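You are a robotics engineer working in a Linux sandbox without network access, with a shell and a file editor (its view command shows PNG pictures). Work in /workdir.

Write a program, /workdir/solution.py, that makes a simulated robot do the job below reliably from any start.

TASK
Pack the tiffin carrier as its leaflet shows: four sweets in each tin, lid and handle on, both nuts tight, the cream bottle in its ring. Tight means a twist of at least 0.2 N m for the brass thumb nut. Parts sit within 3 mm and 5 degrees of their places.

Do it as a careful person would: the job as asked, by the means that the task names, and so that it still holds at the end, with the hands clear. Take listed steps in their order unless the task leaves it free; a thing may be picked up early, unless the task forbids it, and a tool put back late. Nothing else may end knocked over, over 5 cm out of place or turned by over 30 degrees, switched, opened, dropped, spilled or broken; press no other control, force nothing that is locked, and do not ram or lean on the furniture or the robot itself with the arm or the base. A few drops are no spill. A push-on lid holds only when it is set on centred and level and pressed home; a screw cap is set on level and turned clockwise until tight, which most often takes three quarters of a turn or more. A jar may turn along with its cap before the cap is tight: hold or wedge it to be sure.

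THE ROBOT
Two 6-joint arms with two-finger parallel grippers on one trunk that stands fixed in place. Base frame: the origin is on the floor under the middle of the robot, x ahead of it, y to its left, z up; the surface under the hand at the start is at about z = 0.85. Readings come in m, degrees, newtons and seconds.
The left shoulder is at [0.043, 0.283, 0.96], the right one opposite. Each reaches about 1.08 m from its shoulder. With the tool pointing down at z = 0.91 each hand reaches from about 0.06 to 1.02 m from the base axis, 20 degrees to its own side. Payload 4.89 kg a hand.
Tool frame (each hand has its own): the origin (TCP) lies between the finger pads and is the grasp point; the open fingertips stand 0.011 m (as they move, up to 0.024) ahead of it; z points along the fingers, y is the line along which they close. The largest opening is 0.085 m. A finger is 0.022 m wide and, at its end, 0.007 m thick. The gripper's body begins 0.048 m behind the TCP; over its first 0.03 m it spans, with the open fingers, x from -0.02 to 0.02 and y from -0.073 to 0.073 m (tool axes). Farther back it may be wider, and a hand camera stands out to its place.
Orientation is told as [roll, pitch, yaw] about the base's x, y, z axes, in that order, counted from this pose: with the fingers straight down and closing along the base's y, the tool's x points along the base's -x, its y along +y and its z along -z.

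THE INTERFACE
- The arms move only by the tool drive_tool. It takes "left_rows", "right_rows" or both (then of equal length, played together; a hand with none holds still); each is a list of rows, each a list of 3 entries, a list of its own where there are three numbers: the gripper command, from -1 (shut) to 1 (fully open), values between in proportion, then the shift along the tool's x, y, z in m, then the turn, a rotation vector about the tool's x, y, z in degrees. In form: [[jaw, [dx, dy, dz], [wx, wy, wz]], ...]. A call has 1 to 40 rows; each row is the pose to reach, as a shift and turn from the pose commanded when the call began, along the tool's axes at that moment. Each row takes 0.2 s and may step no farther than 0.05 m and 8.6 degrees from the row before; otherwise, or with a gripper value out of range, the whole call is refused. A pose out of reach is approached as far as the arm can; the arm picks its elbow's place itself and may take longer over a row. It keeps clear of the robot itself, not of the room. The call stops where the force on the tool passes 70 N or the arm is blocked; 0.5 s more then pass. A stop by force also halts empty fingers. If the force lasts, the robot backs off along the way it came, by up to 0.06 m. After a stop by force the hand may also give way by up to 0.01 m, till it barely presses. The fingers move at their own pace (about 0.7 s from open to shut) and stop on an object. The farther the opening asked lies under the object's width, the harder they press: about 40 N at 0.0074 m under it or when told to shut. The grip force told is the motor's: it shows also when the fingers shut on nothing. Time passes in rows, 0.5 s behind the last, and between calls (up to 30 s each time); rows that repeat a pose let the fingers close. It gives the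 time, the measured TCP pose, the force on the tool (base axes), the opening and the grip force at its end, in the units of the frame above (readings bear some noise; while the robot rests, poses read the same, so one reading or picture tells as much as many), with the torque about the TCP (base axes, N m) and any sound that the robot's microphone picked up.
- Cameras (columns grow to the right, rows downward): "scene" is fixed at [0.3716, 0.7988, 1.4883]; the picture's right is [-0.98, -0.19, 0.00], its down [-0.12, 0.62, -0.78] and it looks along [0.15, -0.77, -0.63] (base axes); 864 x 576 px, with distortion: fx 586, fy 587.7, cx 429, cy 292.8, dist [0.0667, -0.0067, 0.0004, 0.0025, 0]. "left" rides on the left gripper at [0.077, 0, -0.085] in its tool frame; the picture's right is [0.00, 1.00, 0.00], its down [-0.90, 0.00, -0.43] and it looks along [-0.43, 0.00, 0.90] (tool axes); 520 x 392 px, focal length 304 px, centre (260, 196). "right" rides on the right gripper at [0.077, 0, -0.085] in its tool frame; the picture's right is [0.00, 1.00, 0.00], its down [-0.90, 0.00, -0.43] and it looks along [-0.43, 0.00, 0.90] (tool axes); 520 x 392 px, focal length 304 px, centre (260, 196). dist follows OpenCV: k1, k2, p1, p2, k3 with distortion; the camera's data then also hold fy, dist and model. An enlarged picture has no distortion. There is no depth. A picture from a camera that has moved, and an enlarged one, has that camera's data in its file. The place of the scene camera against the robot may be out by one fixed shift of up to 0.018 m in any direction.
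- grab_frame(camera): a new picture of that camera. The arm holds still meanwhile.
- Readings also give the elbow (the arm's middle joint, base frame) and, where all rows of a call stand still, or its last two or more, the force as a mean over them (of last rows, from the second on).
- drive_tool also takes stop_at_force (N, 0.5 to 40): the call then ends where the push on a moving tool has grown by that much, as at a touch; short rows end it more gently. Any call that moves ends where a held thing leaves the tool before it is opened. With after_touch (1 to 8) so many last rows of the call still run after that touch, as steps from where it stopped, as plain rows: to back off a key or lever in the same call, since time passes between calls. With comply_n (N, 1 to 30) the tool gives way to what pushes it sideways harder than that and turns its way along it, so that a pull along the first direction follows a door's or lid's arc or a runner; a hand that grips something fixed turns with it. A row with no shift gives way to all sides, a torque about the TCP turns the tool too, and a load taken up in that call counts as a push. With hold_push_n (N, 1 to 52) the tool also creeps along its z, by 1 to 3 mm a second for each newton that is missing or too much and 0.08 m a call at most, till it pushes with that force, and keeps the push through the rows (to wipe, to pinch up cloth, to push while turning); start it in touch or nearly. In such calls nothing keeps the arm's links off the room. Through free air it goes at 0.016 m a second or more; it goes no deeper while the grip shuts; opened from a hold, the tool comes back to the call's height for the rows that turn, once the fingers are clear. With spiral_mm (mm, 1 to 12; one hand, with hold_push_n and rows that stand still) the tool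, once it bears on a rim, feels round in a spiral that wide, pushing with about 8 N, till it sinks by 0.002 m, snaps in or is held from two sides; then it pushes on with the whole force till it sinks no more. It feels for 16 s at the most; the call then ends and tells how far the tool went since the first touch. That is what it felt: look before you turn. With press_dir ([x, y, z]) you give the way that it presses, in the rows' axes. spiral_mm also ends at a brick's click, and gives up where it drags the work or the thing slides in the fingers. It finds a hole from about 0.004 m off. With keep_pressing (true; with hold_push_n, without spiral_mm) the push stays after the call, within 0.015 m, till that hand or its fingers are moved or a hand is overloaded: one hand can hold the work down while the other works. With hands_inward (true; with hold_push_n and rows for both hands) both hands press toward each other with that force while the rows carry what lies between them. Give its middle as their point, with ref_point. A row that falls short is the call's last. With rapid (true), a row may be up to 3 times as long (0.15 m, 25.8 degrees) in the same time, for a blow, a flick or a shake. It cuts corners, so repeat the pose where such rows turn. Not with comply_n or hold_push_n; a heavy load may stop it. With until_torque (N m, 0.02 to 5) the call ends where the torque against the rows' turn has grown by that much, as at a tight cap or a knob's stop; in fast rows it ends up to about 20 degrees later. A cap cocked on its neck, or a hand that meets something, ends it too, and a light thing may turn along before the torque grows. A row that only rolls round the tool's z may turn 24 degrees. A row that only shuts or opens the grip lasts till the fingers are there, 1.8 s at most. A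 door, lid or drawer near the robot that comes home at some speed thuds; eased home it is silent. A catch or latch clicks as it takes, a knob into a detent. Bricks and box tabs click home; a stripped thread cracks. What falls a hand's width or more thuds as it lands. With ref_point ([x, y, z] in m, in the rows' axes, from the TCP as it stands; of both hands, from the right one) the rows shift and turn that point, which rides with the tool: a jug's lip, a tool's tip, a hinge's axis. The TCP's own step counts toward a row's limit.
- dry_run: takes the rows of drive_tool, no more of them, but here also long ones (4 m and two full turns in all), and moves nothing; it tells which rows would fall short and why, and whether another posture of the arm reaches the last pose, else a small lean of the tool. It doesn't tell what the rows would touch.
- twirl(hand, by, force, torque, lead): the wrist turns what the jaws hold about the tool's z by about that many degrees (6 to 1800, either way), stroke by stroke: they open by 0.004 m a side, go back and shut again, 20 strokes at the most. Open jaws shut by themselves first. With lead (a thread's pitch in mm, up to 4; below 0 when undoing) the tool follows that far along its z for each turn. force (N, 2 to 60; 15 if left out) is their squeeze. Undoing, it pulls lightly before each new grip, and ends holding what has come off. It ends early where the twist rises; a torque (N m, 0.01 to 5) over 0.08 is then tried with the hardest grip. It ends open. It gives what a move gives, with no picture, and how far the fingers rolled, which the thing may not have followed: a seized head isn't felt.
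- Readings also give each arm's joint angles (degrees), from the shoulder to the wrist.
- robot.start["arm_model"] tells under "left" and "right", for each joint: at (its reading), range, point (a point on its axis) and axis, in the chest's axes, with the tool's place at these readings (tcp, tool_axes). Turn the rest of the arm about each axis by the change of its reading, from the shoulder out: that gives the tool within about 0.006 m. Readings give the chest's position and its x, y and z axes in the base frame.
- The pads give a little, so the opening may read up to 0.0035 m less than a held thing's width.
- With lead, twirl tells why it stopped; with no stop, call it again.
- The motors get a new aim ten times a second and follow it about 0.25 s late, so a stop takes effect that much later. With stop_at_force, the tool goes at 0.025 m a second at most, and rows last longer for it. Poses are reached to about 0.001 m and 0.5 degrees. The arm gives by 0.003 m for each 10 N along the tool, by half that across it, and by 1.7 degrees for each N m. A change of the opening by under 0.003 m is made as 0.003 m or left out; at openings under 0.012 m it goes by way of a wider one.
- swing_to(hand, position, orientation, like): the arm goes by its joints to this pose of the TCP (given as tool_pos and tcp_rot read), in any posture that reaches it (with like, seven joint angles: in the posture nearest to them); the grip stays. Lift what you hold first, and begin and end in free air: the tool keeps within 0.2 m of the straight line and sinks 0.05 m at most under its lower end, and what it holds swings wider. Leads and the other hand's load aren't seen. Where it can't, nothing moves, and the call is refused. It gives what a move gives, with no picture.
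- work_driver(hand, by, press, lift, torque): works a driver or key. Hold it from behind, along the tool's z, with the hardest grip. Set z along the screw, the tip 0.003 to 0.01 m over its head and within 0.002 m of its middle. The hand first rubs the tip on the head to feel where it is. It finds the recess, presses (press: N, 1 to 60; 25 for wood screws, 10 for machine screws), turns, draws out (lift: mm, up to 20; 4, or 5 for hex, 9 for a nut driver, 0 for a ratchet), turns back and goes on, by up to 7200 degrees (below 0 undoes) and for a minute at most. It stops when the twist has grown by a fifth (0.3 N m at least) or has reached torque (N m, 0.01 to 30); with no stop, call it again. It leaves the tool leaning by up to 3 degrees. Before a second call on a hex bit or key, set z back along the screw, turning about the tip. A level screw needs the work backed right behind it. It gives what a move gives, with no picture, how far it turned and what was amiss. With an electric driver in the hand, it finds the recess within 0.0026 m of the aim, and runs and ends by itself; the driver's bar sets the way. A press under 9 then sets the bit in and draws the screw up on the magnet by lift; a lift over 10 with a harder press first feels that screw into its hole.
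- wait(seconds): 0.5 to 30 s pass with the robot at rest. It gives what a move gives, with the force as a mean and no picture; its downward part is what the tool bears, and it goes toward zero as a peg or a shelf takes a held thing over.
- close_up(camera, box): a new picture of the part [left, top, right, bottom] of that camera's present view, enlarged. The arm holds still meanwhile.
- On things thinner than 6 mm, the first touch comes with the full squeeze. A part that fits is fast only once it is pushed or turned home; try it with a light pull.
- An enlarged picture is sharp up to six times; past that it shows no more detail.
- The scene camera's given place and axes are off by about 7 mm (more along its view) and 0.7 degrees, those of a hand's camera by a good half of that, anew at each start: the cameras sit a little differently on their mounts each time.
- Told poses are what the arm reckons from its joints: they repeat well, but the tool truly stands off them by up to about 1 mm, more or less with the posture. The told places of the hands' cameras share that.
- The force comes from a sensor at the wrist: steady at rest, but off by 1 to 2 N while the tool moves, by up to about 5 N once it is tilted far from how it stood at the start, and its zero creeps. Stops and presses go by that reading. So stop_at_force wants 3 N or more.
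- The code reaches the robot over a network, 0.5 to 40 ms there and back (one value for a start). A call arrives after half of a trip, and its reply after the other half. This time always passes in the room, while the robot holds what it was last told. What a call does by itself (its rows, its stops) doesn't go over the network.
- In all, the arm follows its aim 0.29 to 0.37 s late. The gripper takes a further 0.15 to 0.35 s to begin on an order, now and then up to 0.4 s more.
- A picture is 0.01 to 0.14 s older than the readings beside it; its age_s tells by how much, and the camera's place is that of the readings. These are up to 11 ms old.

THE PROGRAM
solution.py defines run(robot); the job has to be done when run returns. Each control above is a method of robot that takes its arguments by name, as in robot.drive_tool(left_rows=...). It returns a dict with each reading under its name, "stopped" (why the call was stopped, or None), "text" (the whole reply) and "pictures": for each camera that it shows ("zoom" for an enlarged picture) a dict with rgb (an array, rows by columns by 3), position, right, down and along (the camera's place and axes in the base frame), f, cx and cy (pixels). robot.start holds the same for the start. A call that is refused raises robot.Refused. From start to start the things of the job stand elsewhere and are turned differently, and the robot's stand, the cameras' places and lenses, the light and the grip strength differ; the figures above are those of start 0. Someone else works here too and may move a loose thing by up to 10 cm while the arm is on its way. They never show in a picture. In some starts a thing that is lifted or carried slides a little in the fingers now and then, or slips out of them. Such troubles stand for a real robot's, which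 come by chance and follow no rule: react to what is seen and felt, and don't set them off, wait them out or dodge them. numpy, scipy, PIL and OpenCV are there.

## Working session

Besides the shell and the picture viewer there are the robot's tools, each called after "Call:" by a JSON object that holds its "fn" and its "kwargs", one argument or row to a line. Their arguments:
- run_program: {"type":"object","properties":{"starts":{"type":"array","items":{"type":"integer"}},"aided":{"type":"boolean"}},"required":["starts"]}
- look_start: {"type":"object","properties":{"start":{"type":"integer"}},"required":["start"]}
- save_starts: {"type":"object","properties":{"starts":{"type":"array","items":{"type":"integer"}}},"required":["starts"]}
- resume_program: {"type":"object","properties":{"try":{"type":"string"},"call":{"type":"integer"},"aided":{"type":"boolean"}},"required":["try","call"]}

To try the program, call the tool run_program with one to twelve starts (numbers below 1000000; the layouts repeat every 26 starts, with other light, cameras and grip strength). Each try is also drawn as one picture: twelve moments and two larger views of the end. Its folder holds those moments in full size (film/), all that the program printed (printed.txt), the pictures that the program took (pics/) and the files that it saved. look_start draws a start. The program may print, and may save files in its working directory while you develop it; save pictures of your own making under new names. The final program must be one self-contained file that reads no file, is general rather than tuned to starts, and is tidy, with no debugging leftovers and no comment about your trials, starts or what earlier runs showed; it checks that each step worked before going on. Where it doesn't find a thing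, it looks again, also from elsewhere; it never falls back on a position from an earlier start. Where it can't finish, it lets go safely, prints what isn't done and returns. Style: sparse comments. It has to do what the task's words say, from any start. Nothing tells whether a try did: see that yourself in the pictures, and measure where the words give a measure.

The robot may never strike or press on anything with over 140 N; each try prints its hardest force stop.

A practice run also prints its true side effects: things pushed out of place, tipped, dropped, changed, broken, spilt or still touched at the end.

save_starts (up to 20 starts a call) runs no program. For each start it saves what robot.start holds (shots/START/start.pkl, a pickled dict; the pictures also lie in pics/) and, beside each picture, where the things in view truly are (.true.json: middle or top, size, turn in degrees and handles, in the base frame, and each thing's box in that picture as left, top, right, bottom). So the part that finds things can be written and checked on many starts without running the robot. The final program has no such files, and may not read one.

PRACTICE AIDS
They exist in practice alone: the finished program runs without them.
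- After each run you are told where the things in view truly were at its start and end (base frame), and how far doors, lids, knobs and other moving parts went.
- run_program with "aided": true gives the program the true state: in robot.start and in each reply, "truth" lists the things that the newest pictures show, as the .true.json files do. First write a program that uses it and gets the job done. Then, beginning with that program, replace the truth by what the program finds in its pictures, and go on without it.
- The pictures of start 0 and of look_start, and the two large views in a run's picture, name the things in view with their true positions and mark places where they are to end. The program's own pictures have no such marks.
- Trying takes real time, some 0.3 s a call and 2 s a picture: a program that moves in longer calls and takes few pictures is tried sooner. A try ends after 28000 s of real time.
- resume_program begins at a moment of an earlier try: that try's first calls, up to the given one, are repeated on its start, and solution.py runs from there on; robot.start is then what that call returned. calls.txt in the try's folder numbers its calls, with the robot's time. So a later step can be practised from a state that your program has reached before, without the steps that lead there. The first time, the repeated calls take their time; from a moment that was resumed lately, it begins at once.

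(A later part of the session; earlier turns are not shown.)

```bash
cd /workdir; ls; ls src dev; wc -l src/*; cat src/50_job.py
```

```text
dev
pics
runs
shots
solution.py
src
start0
dev:
base0.py
build.py
cands.pkl
data.py
e1.py
e2.py
ed.py
exp_close.py
exp_curve.py
exp_drop.py
exp_drop2.py
exp_g2.py
exp_g3.py
exp_grip.py
exp_line.py
exp_nut.py
exp_skip.py
exp_soft.py
exp_soft2.py
exp_soft3.py
exp_soft4.py
exp_survey.py
exp_tight.py
exp_twirl.py
exp_verify.py
exp_wedge.py
fit0.py
fix.pkl
geo2.py
geo3.py
geo_tin.py
grips.py
hooks.py
large.pkl
layouts.pkl
lg.py
lib.py
mont.py
ov.py
ov2.py
pinches.py
plan.py
raw.sh
rings.pkl
runpics.py
sh.py
slides.py
soft2.py
soft3.py
soft4.py
src_042
state.py
states.py
t1.py
t10.py
t11.py
t12.py
t13.py
t14.py
t2.py
t20.py
t21.py
t22.py
t23.py
t3.py
t30.py
t31.py
t32.py
t33.py
t4.py
t40.py
t41.py
t5.py
t50.py
t51.py
t52.py
t53.py
t6.py
t60.py
t61.py
t62.py
t63.py
t64.py
t7.py
t8.py
t9.py
t_lying.py
t_standup.py
why.py

src:
00_head.py
10_shapes.py
20_vision.py
25_parts.py
30_arm.py
40_cell.py
50_job.py
  149 src/00_head.py
  198 src/10_shapes.py
  303 src/20_vision.py
  256 src/25_parts.py
  248 src/30_arm.py
  287 src/40_cell.py
  507 src/50_job.py
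 1948 total


# ---------------------------------------------------------------- handling

DETOUR = 100
PATIENCE = 14
SNUG, TIGHT = 0.1, (0.3, 0.25, 0.22)
NUDGES = [0, 0] + [1.1 * MM * heading(yaw) for yaw in (0, 180, 60, 240, 120, 300)]


class Handler(Cell):
    """Finds, takes and sets down loose things. cramped lists the spots from which a lying thing could not be stood up."""

    def __init__(self, robot):
        super().__init__(robot)
        self.refused, self.cramped = robot.Refused, []

    def tightness(self, arm, pose, opening, obstacles):
        """A penalty for lack of room, at this pose and on the way up from it."""
        low = pose(corners(gripper_boxes(opening)))
        if (low[:, 2] < np.where(self.board.inset(low) > -2 * MM, BOARD, TABLE) + 2.5 * MM).any():
            return np.inf
        least = ROOMY
        starts = [pose, pose.backed(0.04)] if tilt_of(-pose.axis) > 2 else [pose]
        for rise, start in itertools.product(np.arange(0, self.carrier.height + 0.03 - pose.p[2], 0.025), starts):
            least = min(least, arm.clearance(start.raised(rise), opening, obstacles))
            if least < 1.2 * MM:
                return np.inf
        return 12 * np.log(ROOMY / least)

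    def best_seat(self, arm, load, hold, seats, rise):
        """Of the poses (in base axes) that the load may take, the one that suits the arm best, with its cost."""
        obstacles, to_tool = self.obstacles(seats[0].p), load.pose.inverse()
        options = [(arm.effort((seat @ to_tool).raised(rise)) + arm.effort(seat @ to_tool) / 4, seat) for seat in seats]
        return cheapest(options, lambda seat: self.tightness(arm, seat @ to_tool, self.release_opening(load.kind, hold), obstacles),
                        lambda seat: arm.manages(seat @ to_tool))

    @staticmethod
    def release_opening(kind, hold):
        return hold.width + (5 if kind.small else 12) * MM

    def best_hold(self, arm, thing, seats, rise):
        obstacles = self.obstacles(thing.middle, without=thing)

        def penalty(hold):
            tight = self.tightness(arm, hold.pose, hold.open, obstacles)
            if tight == np.inf or not isinstance(thing.kind, Layer):
                return tight
            load = Thing(thing.kind, hold.pose.inverse() @ thing.pose)
            return tight + min(self.best_seat(arm, load, hold, seats, rise)[0], DETOUR)

        options = [(hold.cost + arm.effort(hold.pose.backed(0.05)), hold) for hold in thing.kind.holds(thing.pose)]
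        cost, hold = cheapest(options, penalty, lambda hold: arm.manages(hold.pose))
        if thing.kind.small:
            cost += min(DETOUR, *(arm.effort(Pose(seat.p + (rise + 0.03) * UP, DOWN)) for seat in seats[::len(seats) // 2]))
        return cost, hold

    def inspect(self, arm, thing):
        """Looks closely at a thing and corrects what is known of it. Returns whether it is there."""
        views = self.circle_round(arm, thing.middle, thing.kind.radius + 25 * MM, without=thing)
        if thing.kind.small:
            found = identify(thing.pose.p, views, self.stances(thing.pose.p), reach=12 * MM)
            thing.kind, thing.pose, thing.score = found.kind, found.pose, found.score
            return thing.score > 0.27
        thing.pose, thing.score = fit_large(thing.kind.shape, thing.pose, views, (4, 4, 2, 2, 2, 5))
        return thing.score > 0.5

    def sure(self, kind):
        return [thing for thing in self.loose if thing.kind.name == kind.name and thing.score > LIKELY]

    def candidates(self, kind):
        """What to take, as (thing, kind): things of this kind, else what crowds them, else things that may be of it."""
        sure = sorted(self.sure(kind), key=lambda thing: thing.pose.tilt - 20 * thing.score)
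        crowd = [(min(norm((thing.middle - other.middle) * LEVEL) for other in sure), thing)
                 for thing in self.loose if sure and thing.kind.small and thing.kind is not kind and thing.score > LIKELY]
        doubtful = [thing for thing in self.loose if kind.small and thing.score <= LIKELY]
        doubtful.sort(key=lambda thing: -thing.score - 0.1 * (thing.kind is kind))
        return ([(thing, thing.kind) for thing in sure]
                + [(thing, thing.kind) for distance, thing in sorted(crowd, key=lambda entry: entry[0]) if distance < 0.1]
                + [(thing, kind) for thing in doubtful[:6]])

    def seek(self, candidates, seats, rise):
        """The first candidate that proves to be of its kind and can be taken, with the arm and the hold for it."""
        for thing, kind in candidates:
            plans = [(self.best_hold(arm, thing, seats, rise)[0], arm) for arm in self.arms]
            cost, arm = min(plans, key=lambda plan: plan[0])
            if cost == np.inf:
                arm = self.nearer_arm(thing.middle)
            expected = thing.score > LIKELY
            if expected and not kind.soft:
                self.carrier.measure(self.sight_carrier(arm))
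            if not self.inspect(arm, thing):
                self.loose.remove(thing)
                if expected:
                    raise Trouble(f'the {kind.name} is no longer there')
            elif thing.kind is kind:
                for taker in sorted(self.arms, key=lambda each: self.best_hold(each, thing, seats, rise)[0] - 25 * (each is arm)):
                    self.park(taker.other)
                    hold = self.best_hold(taker, thing, seats, rise)[1]
                    if hold:
                        return taker, thing, hold
        raise Trouble('the next part was not found where it can be taken')

    def nearer_arm(self, point):
        return min(self.arms, key=lambda arm: norm(arm.base - point) + 0.05 * arm.parked)

    def sight_carrier(self, arm, count=3):
        top = self.carrier.top_pose
        target = vec(*top.p[:2], (top.p[2] + BOARD + ROD_TOP) / 2)
        views = []
        for back, side in ((0.13, 0.09), (0.06, 0), (0.13, -0.09))[::3 - count or 1]:
            if self.view_from(arm, target, vec(target[0] - back, target[1] + side * arm.sign, self.carrier.height + 0.17)):
                views.append(arm.look_at(target, 0.115))
        return views

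    def close_in(self, arm, thing, hold):
        """Brings the open fingers round a thing, aiming by a last look. Returns where the thing was seen."""
        kind = thing.kind
        self.go(arm, hold.pose.backed(0.04), hold.open)
        view = arm.look_at(thing.middle, kind.radius + 12 * MM)
        if kind.small:
            found = best_guess(kind, [(thing.pose, 1, (1.5, 1.5, 0.3, 0.3, 0.3, 0.3))], [view], lattice(4 * MM))
            pose, there = found.pose, found.score > 0.14
        else:
            pose, share = fit(kind.shape, thing.pose, [view], (1.5, 1.5, 0.5, 0.3, 0.3, 1), (3, 1.5, 0.8))
            there = share > 0.4
        if not there:
            raise Trouble(f'the {kind.name} is no longer there')
        goal = pose @ thing.pose.inverse() @ hold.pose
        if goal.backed(0.04).gap(arm.pose)[0] > 0.8 * MM:
            arm.move(goal.backed(0.03))
        if arm.touch(goal) and goal.gap(arm.pose)[0] > 3 * MM:
            arm.move(goal.backed(0.04))
            raise Trouble(f'the fingers met something at the {kind.name}')
        return pose

    def pick(self, arm, thing, hold):
        kind, pose = thing.kind, self.close_in(arm, thing, hold)
        self.loose.remove(thing)
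        arm.take(kind, pose, hold)
        arm.move(arm.lowered_to_reach(arm.aim.raised(0.06), arm.aim.p[2] + 0.02), step=0.02)
        arm.regard_load()

    def let_go(self, arm):
        """Opens the fingers a little and draws them back. Returns the thing as it was left."""
        thing = arm.load.kind.left_at(arm.pose @ arm.load.pose)
        arm.grip(max(self.release_opening(thing.kind, arm.hold), arm.opening + 4 * MM))
        arm.load = None
        arm.move(arm.aim.backed(0.04), step=0.015)
        return thing

    def free_spots(self, arm, radius):
        cells = GRID[::5, ::5].reshape(-1, 3) + BOARD * UP
        cells = cells[self.board.inset(cells) > 75 * MM]
        taken = np.vstack([self.carrier.body] + [thing.body for thing in self.loose])
        space = cKDTree(taken[:, :2]).query(cells[:, :2])[0] - radius
        merit = np.minimum(space, 0.05) - 0.08 * norm(cells - self.board.pose(vec(-0.05, -0.05 * arm.sign, 0)))
        spots = []
        for k in np.argsort(-merit):
            if space[k] > 8 * MM and all(norm(cells[k] - spot) > 0.05 for spot in spots) and len(spots) < 6:
                spots.append(cells[k])
        return spots

    def resting_places(self, arm):
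        """Lists of poses for the load: upright on a free spot, else lying ready to be stood up, else as it was found."""
        standing, lying = arm.load.kind.placings()
        spots = self.free_spots(arm, arm.load.kind.radius)
        yield from ([pose.shifted(spot) for pose in poses] for poses in standing for spot in spots)
        self.cramped.append(arm.origin.p)
        spots.sort(key=lambda spot: sum(norm((spot - old) * LEVEL) < 0.03 for old in self.cramped))
        if arm.load.kind is TOPPLED:  # grip away from the carrier, so that a leaning hand has room
            yield from ([Pose(spot).spun(180 * (spot[1] < self.carrier.pose.p[1]))] for spot in spots)
        yield from ([pose.shifted(spot) for pose in poses] for poses in lying for spot in spots)
        yield [arm.origin]

    def set_aside(self, arm):
        seats = (self.best_seat(arm, arm.load, arm.hold, poses, 0.05)[1] for poses in self.resting_places(arm))
        seat = next(filter(None, seats), None)
        if seat is None:
            raise Trouble(f'there is no room to set the {arm.load.kind.name} down')
        self.go(arm, (seat @ arm.load.pose.inverse()).raised(0.03))
        with contextlib.suppress(Trouble):
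            arm.regard_load()
        self.lower_load(arm, seat @ arm.load.pose.inverse())

    def lower_load(self, arm, tool):
        """Lowers the load, straight through this pose of the tool, until something bears it, and lets go."""
        bottom = tool(arm.load.body)[:, 2].min()
        arm.touch(tool.raised(min(BOARD - bottom, 0) - MM), step=3 * MM)
        self.loose.append(self.let_go(arm))

    def empty_hands(self):
        for arm in self.arms:
            if arm.load and not arm.empty():
                self.set_aside(arm)
            arm.load = None


# ---------------------------------------------------------------- the job

class Packer(Handler):
    def next_step(self):
        """The part that the leaflet asks for next, the poses it may end in, the height to come from and how to put it there."""
        carrier = self.carrier
        count = len(carrier.layers) - 1
        if carrier.free_slots:
            return carrier.filling, all_round(self.slot_pose(carrier.free_slots[0])), 45 * MM, self.put_sweet
        if count < 5:
            kind = (TINS + [COVER, YOKE])[count]
            return kind, all_round(carrier.pose.raised(kind.seat), 180), ROD_TOP + 8 * MM - kind.eyelet - kind.seat, self.put_layer
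        if carrier.bare_rods:
            seats = [q for side in carrier.bare_rods for q in all_round(self.nut_pose(side), 15)]
            return THUMB_NUT, seats, 15 * MM, self.put_nut
        return CREAM, all_round(self.bottle_pose(), 15), 35 * MM, self.put_bottle

    def slot_pose(self, slot):
        return self.carrier.top_pose @ Pose(vec(*slot, 9) * MM + UP * self.carrier.filling.shape.height / 2)

    def nut_pose(self, side):
        return self.carrier.pose @ Pose([side * ROD, 0, ROD_TOP + NUT.height / 2])

    def bottle_pose(self):
        return self.carrier.pose @ Pose(vec(0, 92.3, 7.5) * MM + UP * BOTTLE.height / 2)

    def advance(self):
        """Packs the next part, or brings it or whatever lies in its way to a better place."""
        if not self.carrier.bare_rods and not self.carrier.tight:
            return self.tighten_nuts()
        kind, seats, rise, _ = self.next_step()
        strays = [thing for thing in self.loose if thing.score > POSSIBLE and self.carrier.carries(thing)]
        if strays and not self.inspect(self.nearer_arm(strays[0].middle), strays[0]):
            return self.loose.remove(strays[0])
        arm, thing, hold = self.seek([(stray, stray.kind) for stray in strays[:1]] or self.candidates(kind), seats, rise)
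        self.pick(arm, thing, hold)
        _, seats, rise, put = self.next_step()
        ready = thing.kind is kind and not (kind.small and (thing.pose.tilt > 4 or not arm.holds_squarely()))
        seat = self.best_seat(arm, arm.load, hold, seats, rise)[1] if ready and not strays else None
        if seat is None:
            self.set_aside(arm)
        else:
            put(arm, seat, rise)

    def recover(self):
        """Empties the hands and looks everything over again; a part that is missed may have landed in its place."""
        self.empty_hands()
        self.survey()
        kind, arm = self.next_step()[0], self.nearer_arm(self.carrier.pose.p)
        if self.carrier.top.kind is YOKE:
            self.check_nuts(arm)
        if len(self.sure(kind)) < len(self.carrier.free_slots):
            self.check_sweets(arm, SLOTS)
        if not self.sure(kind):
            with contextlib.suppress(Trouble):
                if kind is CREAM:
                    self.check_bottle(arm)
                elif not kind.small:
                    self.check_layer(arm, kind)

    def missing(self):
        carrier = self.carrier
        layers = (TINS + [COVER, YOKE])[len(carrier.layers) - 1:]
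        sweets = len(carrier.free_slots) + 4 * sum(kind in TINS for kind in layers)
        return ([kind.name for kind in layers] + ['sweet'] * sweets + ['nut'] * len(carrier.bare_rods)
                + ['tightening'] * (not carrier.tight) + [CREAM.name] * (carrier.bottle is None))

    def work(self):
        """Goes on as long as the job gets nearer to its end."""
        fewest, stalled, unsure = np.inf, 0, True
        while self.missing() and stalled < PATIENCE:
            try:
                if not all(arm.calibrated for arm in self.arms):
                    self.prepare()
                if unsure:
                    self.recover()
                unsure = False
                if self.missing():
                    self.advance()
            except (Trouble, self.refused) as trouble:
                print('Looking again:', trouble)
                unsure = True
            stalled = 0 if len(self.missing()) < fewest else stalled + 1
            fewest = min(fewest, len(self.missing()))

    def retire(self):
        with contextlib.suppress(Trouble, self.refused):
            self.empty_hands()
        for arm in self.arms:
            with contextlib.suppress(Trouble, self.refused):
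                if arm.load:
                    self.lower_load(arm, arm.aim)
            with contextlib.suppress(Trouble, self.refused):
                self.park(arm)

    def guide(self, arm, seat):
        """A function that gives the tool's pose for the load at a height over its seat, as both were last seen."""
        local = self.carrier.pose.inverse() @ seat
        return lambda height, shift=0: (self.carrier.pose @ local).raised(height).shifted(shift) @ arm.load.pose.inverse()

    def put_layer(self, arm, seat, rise):
        carrier, kind, tool = self.carrier, arm.load.kind, self.guide(arm, seat)
        self.go(arm, arm.lowered_to_reach(tool(rise + 20 * MM), tool(rise).p[2]))
        for shift in NUDGES:
            arm.regard_load()
            view = arm.look_at(carrier.pose(UP * 0.12), 0.15)
            if view.sees(carrier.top_pose(carrier.outline().table[:, :3])).mean() > 0.12:
                carrier.measure([view], (1, 1, 0.3, 0.1, 0.1, 0.3), 0.3)
            arm.move(tool(rise, shift))
            if not arm.touch(tool(rise - 17 * MM, shift), step=2 * MM):
                break
            arm.move(tool(rise, shift))
        else:
            raise Trouble(f'the {kind.name} does not go on the rods')
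        for shift in NUDGES[:2] + NUDGES:
            if not arm.touch(tool(-6 * MM, shift), force=5):
                raise Trouble(f'nothing bears the {kind.name}')
            if arm.pose.p[2] > tool(2 * MM).p[2]:
                arm.regard_load()
            height = (arm.pose @ arm.load.pose).p[2] - seat.p[2]
            if height < 2 * MM:
                break
            arm.move(tool(height + 2 * MM, shift))
        if height > 10 * MM:
            raise Trouble(f'the {kind.name} sticks on the rods')
        self.let_go(arm)
        self.check_layer(arm, kind)

    def check_layer(self, arm, kind):
        """Counts a layer as packed if it is seen on its seat, and else as loose."""
        carrier, views = self.carrier, self.sight_carrier(arm)
        seat = carrier.pose.raised(kind.seat)
        pose, share = fit(kind.shape, seat, views, (2, 2, 3, 2, 2, 2), (5, 2.5, 1.2))
        if share < 0.45:
            raise Trouble(f'the {kind.name} is not on the carrier')
        if abs(pose.p[2] - seat.p[2]) > 2.5 * MM or pose.tilt > 2.5:
            self.loose.append(Thing(kind, pose))
        else:
            carrier.layers.append(Thing(kind, carrier.pose.inverse() @ pose))
            carrier.sweets = {}
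            carrier.measure(views)

    def put_sweet(self, arm, seat, rise):
        carrier, kind = self.carrier, arm.load.kind
        local = carrier.top_pose.inverse() @ seat

        def tool(height):
            return (carrier.top_pose @ local).raised(height) @ arm.load.pose.inverse()

        self.go(arm, arm.lowered_to_reach(tool(0).at_height(carrier.height + 0.05), tool(rise).p[2]))
        for height in (25 * MM, 12 * MM):
            arm.regard_load()
            carrier.measure([arm.look_at(carrier.top_pose(UP * 0.03), 0.08)], (2, 2, 0.3, 0.1, 0.1, 1))
            arm.move(tool(height), step=0.03)
        arm.touch(tool(0.5 * MM), step=2 * MM)
        self.let_go(arm)
        carrier.sweets[carrier.free_slots[0]] = Thing(kind, local)
        self.check_sweets(arm, list(carrier.sweets))

    def ring_filled(self, slot, views):
        seat = self.slot_pose(slot)
        found = best_guess(self.carrier.filling, [(seat, 1, (2, 2, 1.5, 5, 5, 0.1))], views, lattice(4 * MM))
        centred = norm((found.pose.p - seat.p) * LEVEL) < 3 * MM and found.pose.tilt < 7
        return found.score > POSSIBLE and centred and topped(found, views)

    def check_sweets(self, arm, slots):
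        """Notes which of these rings hold an upright sweet. If one does not, looks for a sweet adrift in the tin."""
        carrier, views = self.carrier, []
        kind, target = carrier.filling, carrier.top_pose(UP * 0.025)
        for eyes in (((0.02, 0.04), (0.08, -0.04)), ((0.02, -0.05), (0.08, 0.05))):
            for back, side in eyes:
                if self.view_from(arm, target, vec(target[0] - back, target[1] - side * arm.sign, carrier.height + 0.12)):
                    views.append(arm.look_at(target, 0.07))
            carrier.measure(views, (2, 2, 0.5, 0.2, 0.2, 1))
            carrier.sweets = {slot: Thing(kind, carrier.top_pose.inverse() @ self.slot_pose(slot))
                              for slot in slots if self.ring_filled(slot, views)}
            if len(carrier.sweets) == len(slots):
                return
        views = [view.without(carrier.top_pose(sweet.body) for sweet in carrier.sweets.values()) for view in views]
        spots = [self.slot_pose(slot).p for slot in carrier.free_slots + [(0, 0)]]
        found = [identify(spot, views, self.stances(spot), [kind], 16 * MM) for spot in spots]
        found = [thing for thing in found if thing.score > POSSIBLE and (thing.pose.tilt > 13 or topped(thing, views))]
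        self.loose += sorted(found, key=lambda thing: -thing.score)[:1]

    @staticmethod
    def enters(arm, tool):
        """Lowers a nut onto its rod, feeling for the hole if need be. Returns whether it came to rest on the thread."""
        arm.move(tool(4 * MM))
        met, entered = arm.touch(tool(-13 * MM), force=8, step=1.5 * MM), tool(-5.5 * MM).p[2]
        if met and arm.pose.p[2] > entered:
            arm.feel_for_hole()
        return met and arm.pose.p[2] < entered

    def put_nut(self, arm, seat, rise):
        """Runs a nut down until it nearly bears; tightened alone, it would lever the lid up."""
        carrier, tool = self.carrier, self.guide(arm, seat)
        side = int(np.sign(carrier.pose.local(seat.p)[0]))
        self.go(arm, arm.lowered_to_reach(tool(0.05), tool(rise).p[2]))
        for _ in range(4):
            arm.regard_load()
            carrier.measure([arm.look_at(carrier.pose(vec(side * 0.04, 0, 0.17)), 0.11)], (2, 2, 0.3, 0.1, 0.1, 1), 0.3)
            arm.move(arm.lowered_to_reach(tool(rise + 10 * MM), tool(rise).p[2]))
            arm.regard_load()
            view = arm.look_at(carrier.pose(vec(side * ROD, 0, 0.17)), 0.025)
            carrier.pose, _ = fit(rods_outline(165, [side]), carrier.pose, [view], (1, 1, 0.2, 0.01, 0.01, 0.01), (3, 1.5, 1))
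            if self.enters(arm, tool):
                break
            arm.move(arm.lowered_to_reach(tool(0.05), tool(rise).p[2]))
        else:
            raise Trouble('the nut does not go on the rod')
        arm.twirl(1700, SNUG)
        self.let_go(arm)
        carrier.nuts[side] = Thing(THUMB_NUT, Pose([side * ROD, 0, NUT_SEAT + NUT.height / 2]))
        self.check_nuts(arm)
        if side not in carrier.nuts:
            raise Trouble('the nut is not on its rod')

    def check_nuts(self, arm):
        """Notes which rods bear a nut, and how high it sits."""
        carrier, views = self.carrier, self.sight_carrier(arm)
        carrier.measure(views, (4, 4, 1.5, 1, 1, 5))
        for side in (1, -1):
            guess = self.nut_pose(side).raised(NUT_SEAT - ROD_TOP), 1, (1.5, 1.5, 3, 1, 1, 0.1)
            found = best_guess(THUMB_NUT, [guess], views, np.outer(np.arange(-4, 9, 2) * MM, UP))
            carrier.nuts[side] = Thing(THUMB_NUT, carrier.pose.inverse() @ found.pose)
            if found.score < 0.2:
                del carrier.nuts[side]
                carrier.tight = False

    def close_in_on_nut(self, arm, side, lean):
        """Brings the open fingers round a nut on its rod, with the hand leaning outwards."""
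        nut = Thing(THUMB_NUT, Pose(self.carrier.pose(self.carrier.nuts[side].pose.p)))
        across = self.carrier.pose.R[:, 1] * side
        approach = turn(across * lean) @ -UP
        closings = [across] if lean else map(heading, range(0, 360, 10))
        holds = [Hold(pinch(nut.pose.p, closing, approach, (8 if lean else 3) * MM, 27 * MM), 27, 11, 0, 0) for closing in closings]
        self.close_in(arm, nut, min(holds, key=lambda hold: arm.effort(hold.pose.backed(0.05))))

    @contextlib.contextmanager
    def steadied(self, arm, side):
        """Keeps the carrier from turning, with the fingers loosely round one nut."""
        self.close_in_on_nut(arm, side, 45)
        arm.grip(30.5 * MM)
        arm.move(arm.aim.shifted(self.carrier.pose.R[:, 1] * side * 2 * MM))
        arm.steadying = True
        try:
            yield
        finally:
            arm.steadying = False
            arm.grip(38 * MM)
            arm.move(arm.aim.backed(0.04), step=0.015)

    def turn_nut(self, side, angle, torques):
        """Returns whether the nut resisted one of these torques; weak fingers slip before they reach the higher ones."""
        arm = max(self.arms, key=lambda arm: arm.sign * side * self.carrier.pose.R[1, 0])
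        with self.steadied(arm.other, -side):
            self.close_in_on_nut(arm, side, 0)
            met = any(arm.twirl(angle, torque) for torque in torques)
            arm.move(arm.aim.backed(0.04), step=0.015)
        self.check_nuts(arm)
        return met

    def tighten_nuts(self):
        """Tightens the nuts in turn, gently at first, until both have held twice; one may ease the other."""
        carrier, firm = self.carrier, 0
        order = sorted(carrier.nuts, key=lambda side: -carrier.nuts[side].pose.p[2])
        for (angle, torques), side in zip([(1700, [SNUG])] * 2 + [(120, TIGHT)] * 8, itertools.cycle(order)):
            firm = firm + 1 if self.turn_nut(side, angle, torques) and torques is TIGHT else 0
            if firm == 4 or carrier.bare_rods:
                break
        gaps = [nut.pose.p[2] - NUT.height / 2 - NUT_SEAT for nut in carrier.nuts.values()]
        carrier.tight = firm >= len(gaps) == 2 and max(gaps) < 2.5 * MM and carrier.top.pose.tilt < 2.5
        if not carrier.tight:
            raise Trouble('the nuts are not tight')

    def put_bottle(self, arm, seat, rise):
        carrier, tool = self.carrier, self.guide(arm, seat)
        self.go(arm, arm.lowered_to_reach(tool(0.19), tool(rise).p[2]))
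        for height in (rise + 15 * MM, rise):
            arm.regard_load()
            view = arm.look_at(carrier.pose(vec(0, 92.3, 25) * MM), 0.04)
            carrier.pose, share = fit(Outline(BOTTLE_RING), carrier.pose, [view], (2, 2, 0.3, 0.01, 0.01, 0.01))
            if share < 0.4:
                raise Trouble('the ring is not where it was')
            arm.move(tool(height), step=0.03)
        for shift in NUDGES[1:]:
            arm.move(tool(28 * MM, shift))
            arm.touch(tool(-6 * MM, shift), step=3 * MM)
            if arm.pose.p[2] < tool(6 * MM).p[2]:
                break
        else:
            raise Trouble('the bottle does not go into its ring')
        self.let_go(arm)
        self.check_bottle(arm)

    def check_bottle(self, arm):
        seat = self.bottle_pose()
        found = best_guess(CREAM, [(seat, 1, (2, 2, 3, 3, 3, 0.1))], self.circle_round(arm, seat.p, 0.06), lattice(2 * MM))
        if found.score < 0.2 or norm(found.pose.p - seat.p) > 4 * MM:
            raise Trouble('the bottle is not in its ring')
        self.carrier.bottle = Thing(CREAM, self.carrier.pose.inverse() @ found.pose)


def run(robot):
    packer = Packer(robot)
    packer.work()
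    packer.retire()
    missing = collections.Counter(packer.missing())
    print('Not done: ' + ', '.join(f'{count} x {name}' for name, count in missing.items()) if missing else 'The carrier is packed.')
```

```bash
cd /workdir; cat src/00_head.py src/30_arm.py
```

```text
"""Packs the tiffin carrier: tins, sweets, lid, handle, nuts and bottle, guided by the hand cameras."""
import collections
import contextlib
import copy
import itertools
import re

import cv2
import numpy as np
from scipy.linalg import block_diag
from scipy.ndimage import gaussian_filter1d, maximum_filter
from scipy.spatial import cKDTree
from scipy.spatial.transform import Rotation

MM = 0.001
TABLE = 0.850
BOARD = 0.858
UP = np.array([0.0, 0.0, 1.0])
LEVEL = np.array([1.0, 1.0, 0.0])
DOWN = np.diag([-1.0, 1.0, -1.0])
PICTURE = np.array([520, 392])
CAMERA_AT = np.array([0.077, 0.0, -0.085])
CAMERA_AXES = np.array([[0, -0.90317, -0.42928], [1, 0, 0], [0, -0.42928, 0.90317]])


class Trouble(Exception):
    """A step did not work."""


# ---------------------------------------------------------------- geometry

def vec(*values):
    return np.array(values, float)


def norm(v):
    return np.linalg.norm(v, axis=-1)


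def unit(v):
    return v / (norm(v)[..., None] + 1e-12)


def turn(rotvec):
    return Rotation.from_rotvec(rotvec, degrees=True).as_matrix()


def turn_vector(R):
    return Rotation.from_matrix(R).as_rotvec(degrees=True)


def turn_onto(a, b):
    return turn(unit(np.cross(a, b)) * np.degrees(np.arccos(np.clip(a @ b, -1, 1))))


def spin(yaw):
    return turn([0, 0, yaw])


def heading(yaw):
    return vec(np.cos(np.radians(yaw)), np.sin(np.radians(yaw)), 0)


def bearing(v):
    return np.degrees(np.arctan2(v[1], v[0]))


def wrap(angle, period=360):
    return (angle + period / 2) % period - period / 2


def tilt_of(axis):
    return np.degrees(np.arccos(np.clip(axis[2], -1, 1)))


def lean_of(axis):
    """The rotation vector that tips the vertical onto this axis."""
    return unit(np.cross(UP, axis) + [1e-9, 0, 0]) * tilt_of(axis)


def tool_axes(yaw, lean=(0, 0, 0)):
    return turn(lean) @ spin(yaw) @ DOWN


def yaw_and_lean(R):
    lean = lean_of(-R[:, 2])
    return bearing(-(turn(-lean) @ R)[:, 0]), lean


class Pose:
    def __init__(self, p, R=np.eye(3)):
        self.p, self.R = np.array(p, float), np.array(R, float)

    def __matmul__(self, other):
        return Pose(self.p + self.R @ other.p, self.R @ other.R)

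    def __call__(self, points):
        return points @ self.R.T + self.p

    def local(self, points):
        return (points - self.p) @ self.R

    def inverse(self):
        return Pose(-self.p @ self.R, self.R.T)

    def shifted(self, shift):
        return Pose(self.p + shift, self.R)

    def raised(self, height):
        return self.shifted(UP * height)

    def at_height(self, z):
        return self.raised(z - self.p[2])

    def backed(self, distance):
        return self.shifted(-self.R[:, 2] * distance)

    def spun(self, yaw):
        return Pose(self.p, self.R @ spin(yaw))

    def turned_about(self, point, rotvec):
        return Pose(point + turn(rotvec) @ (self.p - point), turn(rotvec) @ self.R)

    def gap(self, other):
        return norm(other.p - self.p), norm(turn_vector(self.R.T @ other.R))

    @property
    def axis(self):
        return self.R[:, 2]

    @property
    def tilt(self):
        return tilt_of(self.axis)

    @property
    def yaw(self):
        return bearing(self.R[:, 0])


MOUNT = Pose(CAMERA_AT, CAMERA_AXES)


def all_round(pose, step=5):
    return [pose.spun(yaw) for yaw in range(0, 360, step)]


def correction(six):
    return Pose(six[:3], Rotation.from_rotvec(six[3:]).as_matrix())



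# ---------------------------------------------------------------- arms

ROOMY = 15 * MM


def room(boxes, pose, points):
    """The least distance, up to ROOMY, from the points to boxes that ride with pose."""
    local = pose.local(points)
    low, high = boxes[:, ::2], boxes[:, 1::2]
    local = local[((local > low.min(0) - ROOMY) & (local < high.max(0) + ROOMY)).all(1), None]
    return norm(np.maximum(np.maximum(low - local, local - high), 0)).min(initial=ROOMY)


class Arm:
    """One arm with its gripper and camera. load is the thing it holds, posed in the tool frame."""

    def __init__(self, robot, side):
        self.robot, self.side = robot, side
        self.sign = 1 if side == 'left' else -1
        self.base = vec(*robot.start['chest position']) + robot.start['arm_model'][side]['point'][0]
        self.focal = robot.start['pictures'][side]['f']
        self.home = Pose([0.4, 0.47 * self.sign, 1.15], DOWN)
        self.fix, self.calibrated = np.zeros(6), False
        self.read(robot.start)
        self.aim = self.pose
        self.opening, self.steadying = 85 * MM, False
        self.other = self.load = self.hold = self.origin = self.gripped = self.bias = None

    def read(self, reply):
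        def get(name):
            return np.array(reply[f'{self.side}_{name}'], float)
        if f'{self.side}_tool_pos' in reply:
            self.pose = Pose(get('tool_pos'), Rotation.from_euler('xyz', get('tcp_rot'), degrees=True).as_matrix() @ DOWN)
            self.force, self.torque = get('force'), get('ft_torque')
            self.width, self.squeeze = float(get('grip_width')), float(get('finger_force'))
        return reply

    @property
    def parked(self):
        return self.aim.gap(self.home)[0] < 0.02

    def azimuth(self, pose):
        reach = (pose.backed(0.242).p - self.base)[:2]
        return bearing(reach) - np.degrees(np.arcsin(min(0.133 / norm(reach), 1)))

    def wrist(self, pose):
        """The middles of the two wrist joints and of the forearm's end."""
        across = heading(self.azimuth(pose) + 90)
        outer = pose.backed(0.242).p
        inner = outer - 0.1 * unit(np.cross(pose.axis, across))
        return np.array([outer, inner, inner - 0.133 * across])

    def wrist_turn(self, pose):
        return wrap(yaw_and_lean(pose.R)[0] - self.azimuth(pose))

    def stretch(self, pose):
        """The share of the arm's length that this pose needs."""
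        return norm(self.wrist(pose)[2] - self.base) / 0.817

    def reaches(self, pose):
        return (0.3 < self.stretch(pose) < 0.985 and abs(self.wrist_turn(pose)) < 165 and pose.p[0] > 0.27
                and pose.axis @ heading(self.azimuth(pose)) > -0.39 and tilt_of(-pose.axis) < 49)

    def effort(self, pose):
        """How awkward a pose is for this arm."""
        if not self.reaches(pose):
            return np.inf
        return abs(self.wrist_turn(pose)) / 25 + 200 * max(self.stretch(pose) - 0.88, 0) + 60 * max(-self.sign * pose.p[1], 0)

    def manages(self, pose):
        """Has the robot itself check a pose that lies near its body or at the end of its reach."""
        if min(pose.p[0], *self.wrist(pose)[:, 0]) > 0.33 and self.stretch(pose) < 0.96 or not self.other.parked:
            return True
        poses = self.path([self.lowered_to_reach(pose.raised(0.1), pose.p[2])], 0.1)[::-3][::-1] + [pose]
        short = re.search(r'fall short: row ([\d, ]+)', self.robot.dry_run(**self.rows(poses))['text'])
        return not short or int(re.findall(r'\d+', short[1])[-1]) < len(poses) - 1

    def lowered_to_reach(self, pose, lowest):
        while self.stretch(pose) > 0.98 and pose.p[2] > lowest:
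            pose = pose.at_height(max(pose.p[2] - 3 * MM, lowest))
        return pose

    def clearance(self, pose, opening, obstacles, load=None):
        wrist = min(norm(obstacles - joint).min() for joint in self.wrist(pose)) - 0.065
        return min(wrist, room(gripper_boxes(opening), pose, obstacles),
                   room(load.kind.boxes, pose @ load.pose, obstacles) if load else ROOMY)

    def droop(self, pose):
        """How far the hand and its load hang below the TCP."""
        points = np.vstack([corners(gripper_boxes(0))] + ([self.load.body] if self.load else []))
        return pose.p[2] - pose(points)[:, 2].min()

    def vantage(self, target, eye, lowest, yaw=0, aside=(0, 0)):
        """A tool pose whose camera looks at the target from eye, or from as near to it as the arm reaches."""
        sight = unit(tool_axes(yaw) @ CAMERA_AXES @ vec(*aside, 1))
        for back in np.arange(0, 0.5, 0.01):
            point = eye + back * unit((vec(0.4, self.base[1], 0) - eye) * LEVEL)
            point[2] = max(eye[2] - back, min(eye[2], lowest + 0.09))
            R = turn_onto(sight, unit(target - point)) @ tool_axes(yaw)
            pose = Pose(point - R @ CAMERA_AT, R)
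            pose = pose.at_height(max(pose.p[2], lowest))
            if self.reaches(pose):
                return pose
        return None

    def path(self, goals, step, start=None):
        """Poses through the goals; the tool turns the way round that the wrist allows."""
        poses, a = [], start or self.aim
        for b in goals:
            ends = [np.r_[q.p, self.azimuth(q) + self.wrist_turn(q), yaw_and_lean(q.R)[1]] for q in (a, b)]
            way = ends[1] - ends[0]
            count = int(max(norm(way[:3]) / step, np.hypot(way[3], norm(way[4:])) / 7.5)) + 1
            for s in ends[0] + np.arange(1, count + 1)[:, None] / count * way:
                poses.append(Pose(s[:3], tool_axes(s[3], s[4:])))
            a = b
        return poses

    def track(self, goal, share):
        """Rows count from the commanded pose, which is not told: follow it, and let the readings pull on it."""
        distance, angle = goal.gap(self.pose)
        share = 1 if distance > 8 * MM or angle > 3 else share
        self.aim = Pose(goal.p + share * (self.pose.p - goal.p),
                        goal.R @ turn(share * turn_vector(goal.R.T @ self.pose.R)))

    def rows(self, poses):
        jaw, rows, last = float(np.clip(self.opening / 0.0425 - 1, -1, 1)), [], np.zeros(3)
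        for pose in poses:
            short = turn_vector(self.aim.R.T @ pose.R)
            last = min(short, short - 360 * unit(short), key=lambda way: norm(way - last))
            rows.append([jaw, self.aim.local(pose.p).tolist(), last.tolist()])
        return {self.side + '_rows': rows}

    def play(self, poses, free=True, **options):
        """Drives through the poses. Returns why the motion was stopped, or None."""
        while poses:
            batch = list(itertools.takewhile(lambda q: self.aim.gap(q)[1] < 170, poses[:40]))
            reply = self.read(self.robot.drive_tool(**self.rows(batch), **options))
            if reply['stopped']:
                self.aim = self.pose
                return reply['stopped']
            self.track(batch[-1], 0.3 * free)
            poses = poses[len(batch):]
            if poses and batch[-1].gap(self.aim)[0] > 8 * MM:
                return 'out of reach'
        return None

    def move(self, *goals, step=0.045):
        stopped = self.play(self.path(goals + goals[-1:], step))
        distance, angle = goals[-1].gap(self.pose)
        if stopped or distance > 6 * MM or angle > 3:
            raise Trouble(f'the {self.side} arm did not arrive ({stopped or "out of reach"})')

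    def touch(self, goal, force=3, step=4 * MM):
        """Moves gently towards the goal. Returns whether something was met on the way."""
        met = bool(self.play(self.path([goal], step), stop_at_force=force))
        if self.load and self.empty():
            raise Trouble(f'the {self.load.kind.name} has slipped')
        return met

    def feel_for_hole(self):
        self.play([self.aim] * 2, hold_push_n=8, spiral_mm=2.5)
        self.aim = self.pose

    def grip(self, opening, rows=5):
        self.opening = opening
        for _ in range(3):
            if not self.play([self.aim] * rows, free=False):
                break

    def twirl(self, angle, torque):
        """Screws down what lies between the jaws. Returns whether they met the torque."""
        rolled, stopped = 0, None
        for _ in range(4):
            if angle - rolled > 20 and not stopped:
                reply = self.read(self.robot.twirl(hand=self.side, by=angle - rolled, force=15, torque=torque, lead=PITCH / MM))
                rolled, stopped = rolled + abs(reply.get('fingers rolled', 0)), reply['stopped']
        self.aim, self.opening = self.pose, max(self.width, 39 * MM)
        return 'torque asked' in (stopped or '')

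    def empty(self):
        """Whether the load is plainly gone; a soft one is too yielding to tell by the opening."""
        return not self.load.kind.soft and self.width < self.opening + 0.8 * MM

    def holds_squarely(self):
        return abs(self.load.pose.p[0]) < 3 * MM and self.load.pose.tilt > 176

    def look(self, box=None):
        if box is None:
            picture = self.robot.grab_frame(camera=self.side)['pictures'][self.side]
        else:
            picture = self.robot.close_up(camera=self.side, box=[int(round(v)) for v in box])['pictures']['zoom']
        return View(picture, self.fix, self.width)

    def look_at(self, point, radius, past_load=True):
        """An enlarged picture of what lies within radius of the point."""
        d = (self.pose @ MOUNT @ correction(self.fix)).local(point)
        half = PICTURE / 2 * np.clip(radius / max(d[2], 0.01) * self.focal / (PICTURE[1] / 2), 1 / 6, 1)
        middle = np.clip(PICTURE / 2 + self.focal * d[:2] / max(d[2], 0.01), half, PICTURE - half)
        view = self.look(np.r_[middle - half, middle + half])
        return view.without(map(self.pose @ self.load.pose, self.load.kind.solids)) if self.load and past_load else view

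    def felt(self):
        """The grip force, as a mean over a few readings."""
        forces = [self.squeeze]
        while len(forces) < 4 and np.mean(forces) > 0.25:
            self.read(self.robot.wait(seconds=0.5))
            forces.append(self.squeeze)
        return np.mean(forces)

    def pinch_gently(self, opening):
        """Closes a little farther each time until the sweet is held. The jaws make no small steps, so they back off."""
        for tighter in np.arange(16) ** 2 * 0.027 * MM:
            self.grip(opening - tighter + 3.5 * MM, rows=1)
            self.grip(opening - tighter)
            if self.felt() > 0.45:
                break

    def take(self, kind, pose, hold):
        self.hold, self.origin, self.load = hold, pose, Thing(kind, self.pose.inverse() @ pose)
        (self.pinch_gently if kind.soft else self.grip)(hold.shut)
        if kind.small:
            self.load.pose.p[1] = 0
            self.gripped = self.load.pose
            self.bias = self.load_seen()[0].p - self.gripped.p

    def load_seen(self):
        """The load's pose in the tool frame as a new picture shows it, and whether it shows there clearly."""
        kind, tool = self.load.kind, self.pose.R
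        pose = self.pose @ (self.gripped if kind.small else self.load.pose)
        view = self.look_at(pose(kind.middle), kind.radius + 10 * MM, past_load=False)
        if kind.small:
            slides = np.outer(np.arange(-4, 11, 2) * MM, tool[:, 2])
            found = best_guess(kind.squashed(tool[:, 1] @ pose.R, self.width), [(pose, 1, (0.4, 0.6, 3, 0.1, 0.1, 0.1))],
                               [view], slides, tool)
            return self.pose.inverse() @ found.pose, found.score > 0.15
        starts = [pose.turned_about(self.pose(UP * 15 * MM), tool[:, 1] * pitch) for pitch in (0, -6, 6)]
        fits = [fit_large(kind.shape, start, [view], (3, 2, 3, 3, 3, 3), tool, 16) for start in starts]
        pose, share = max(fits, key=lambda entry: entry[1] + 0.04 * (entry is fits[0]))
        return self.pose.inverse() @ pose, share > 0.4

    def regard_load(self):
        """Measures how the load sits in the fingers now."""
        pose, clear = self.load_seen()
        if self.empty() or not clear:
            raise Trouble(f'the {self.load.kind.name} has slipped')
        self.load.pose = Pose(pose.p - self.bias, self.gripped.R) if self.load.kind.small else pose
```

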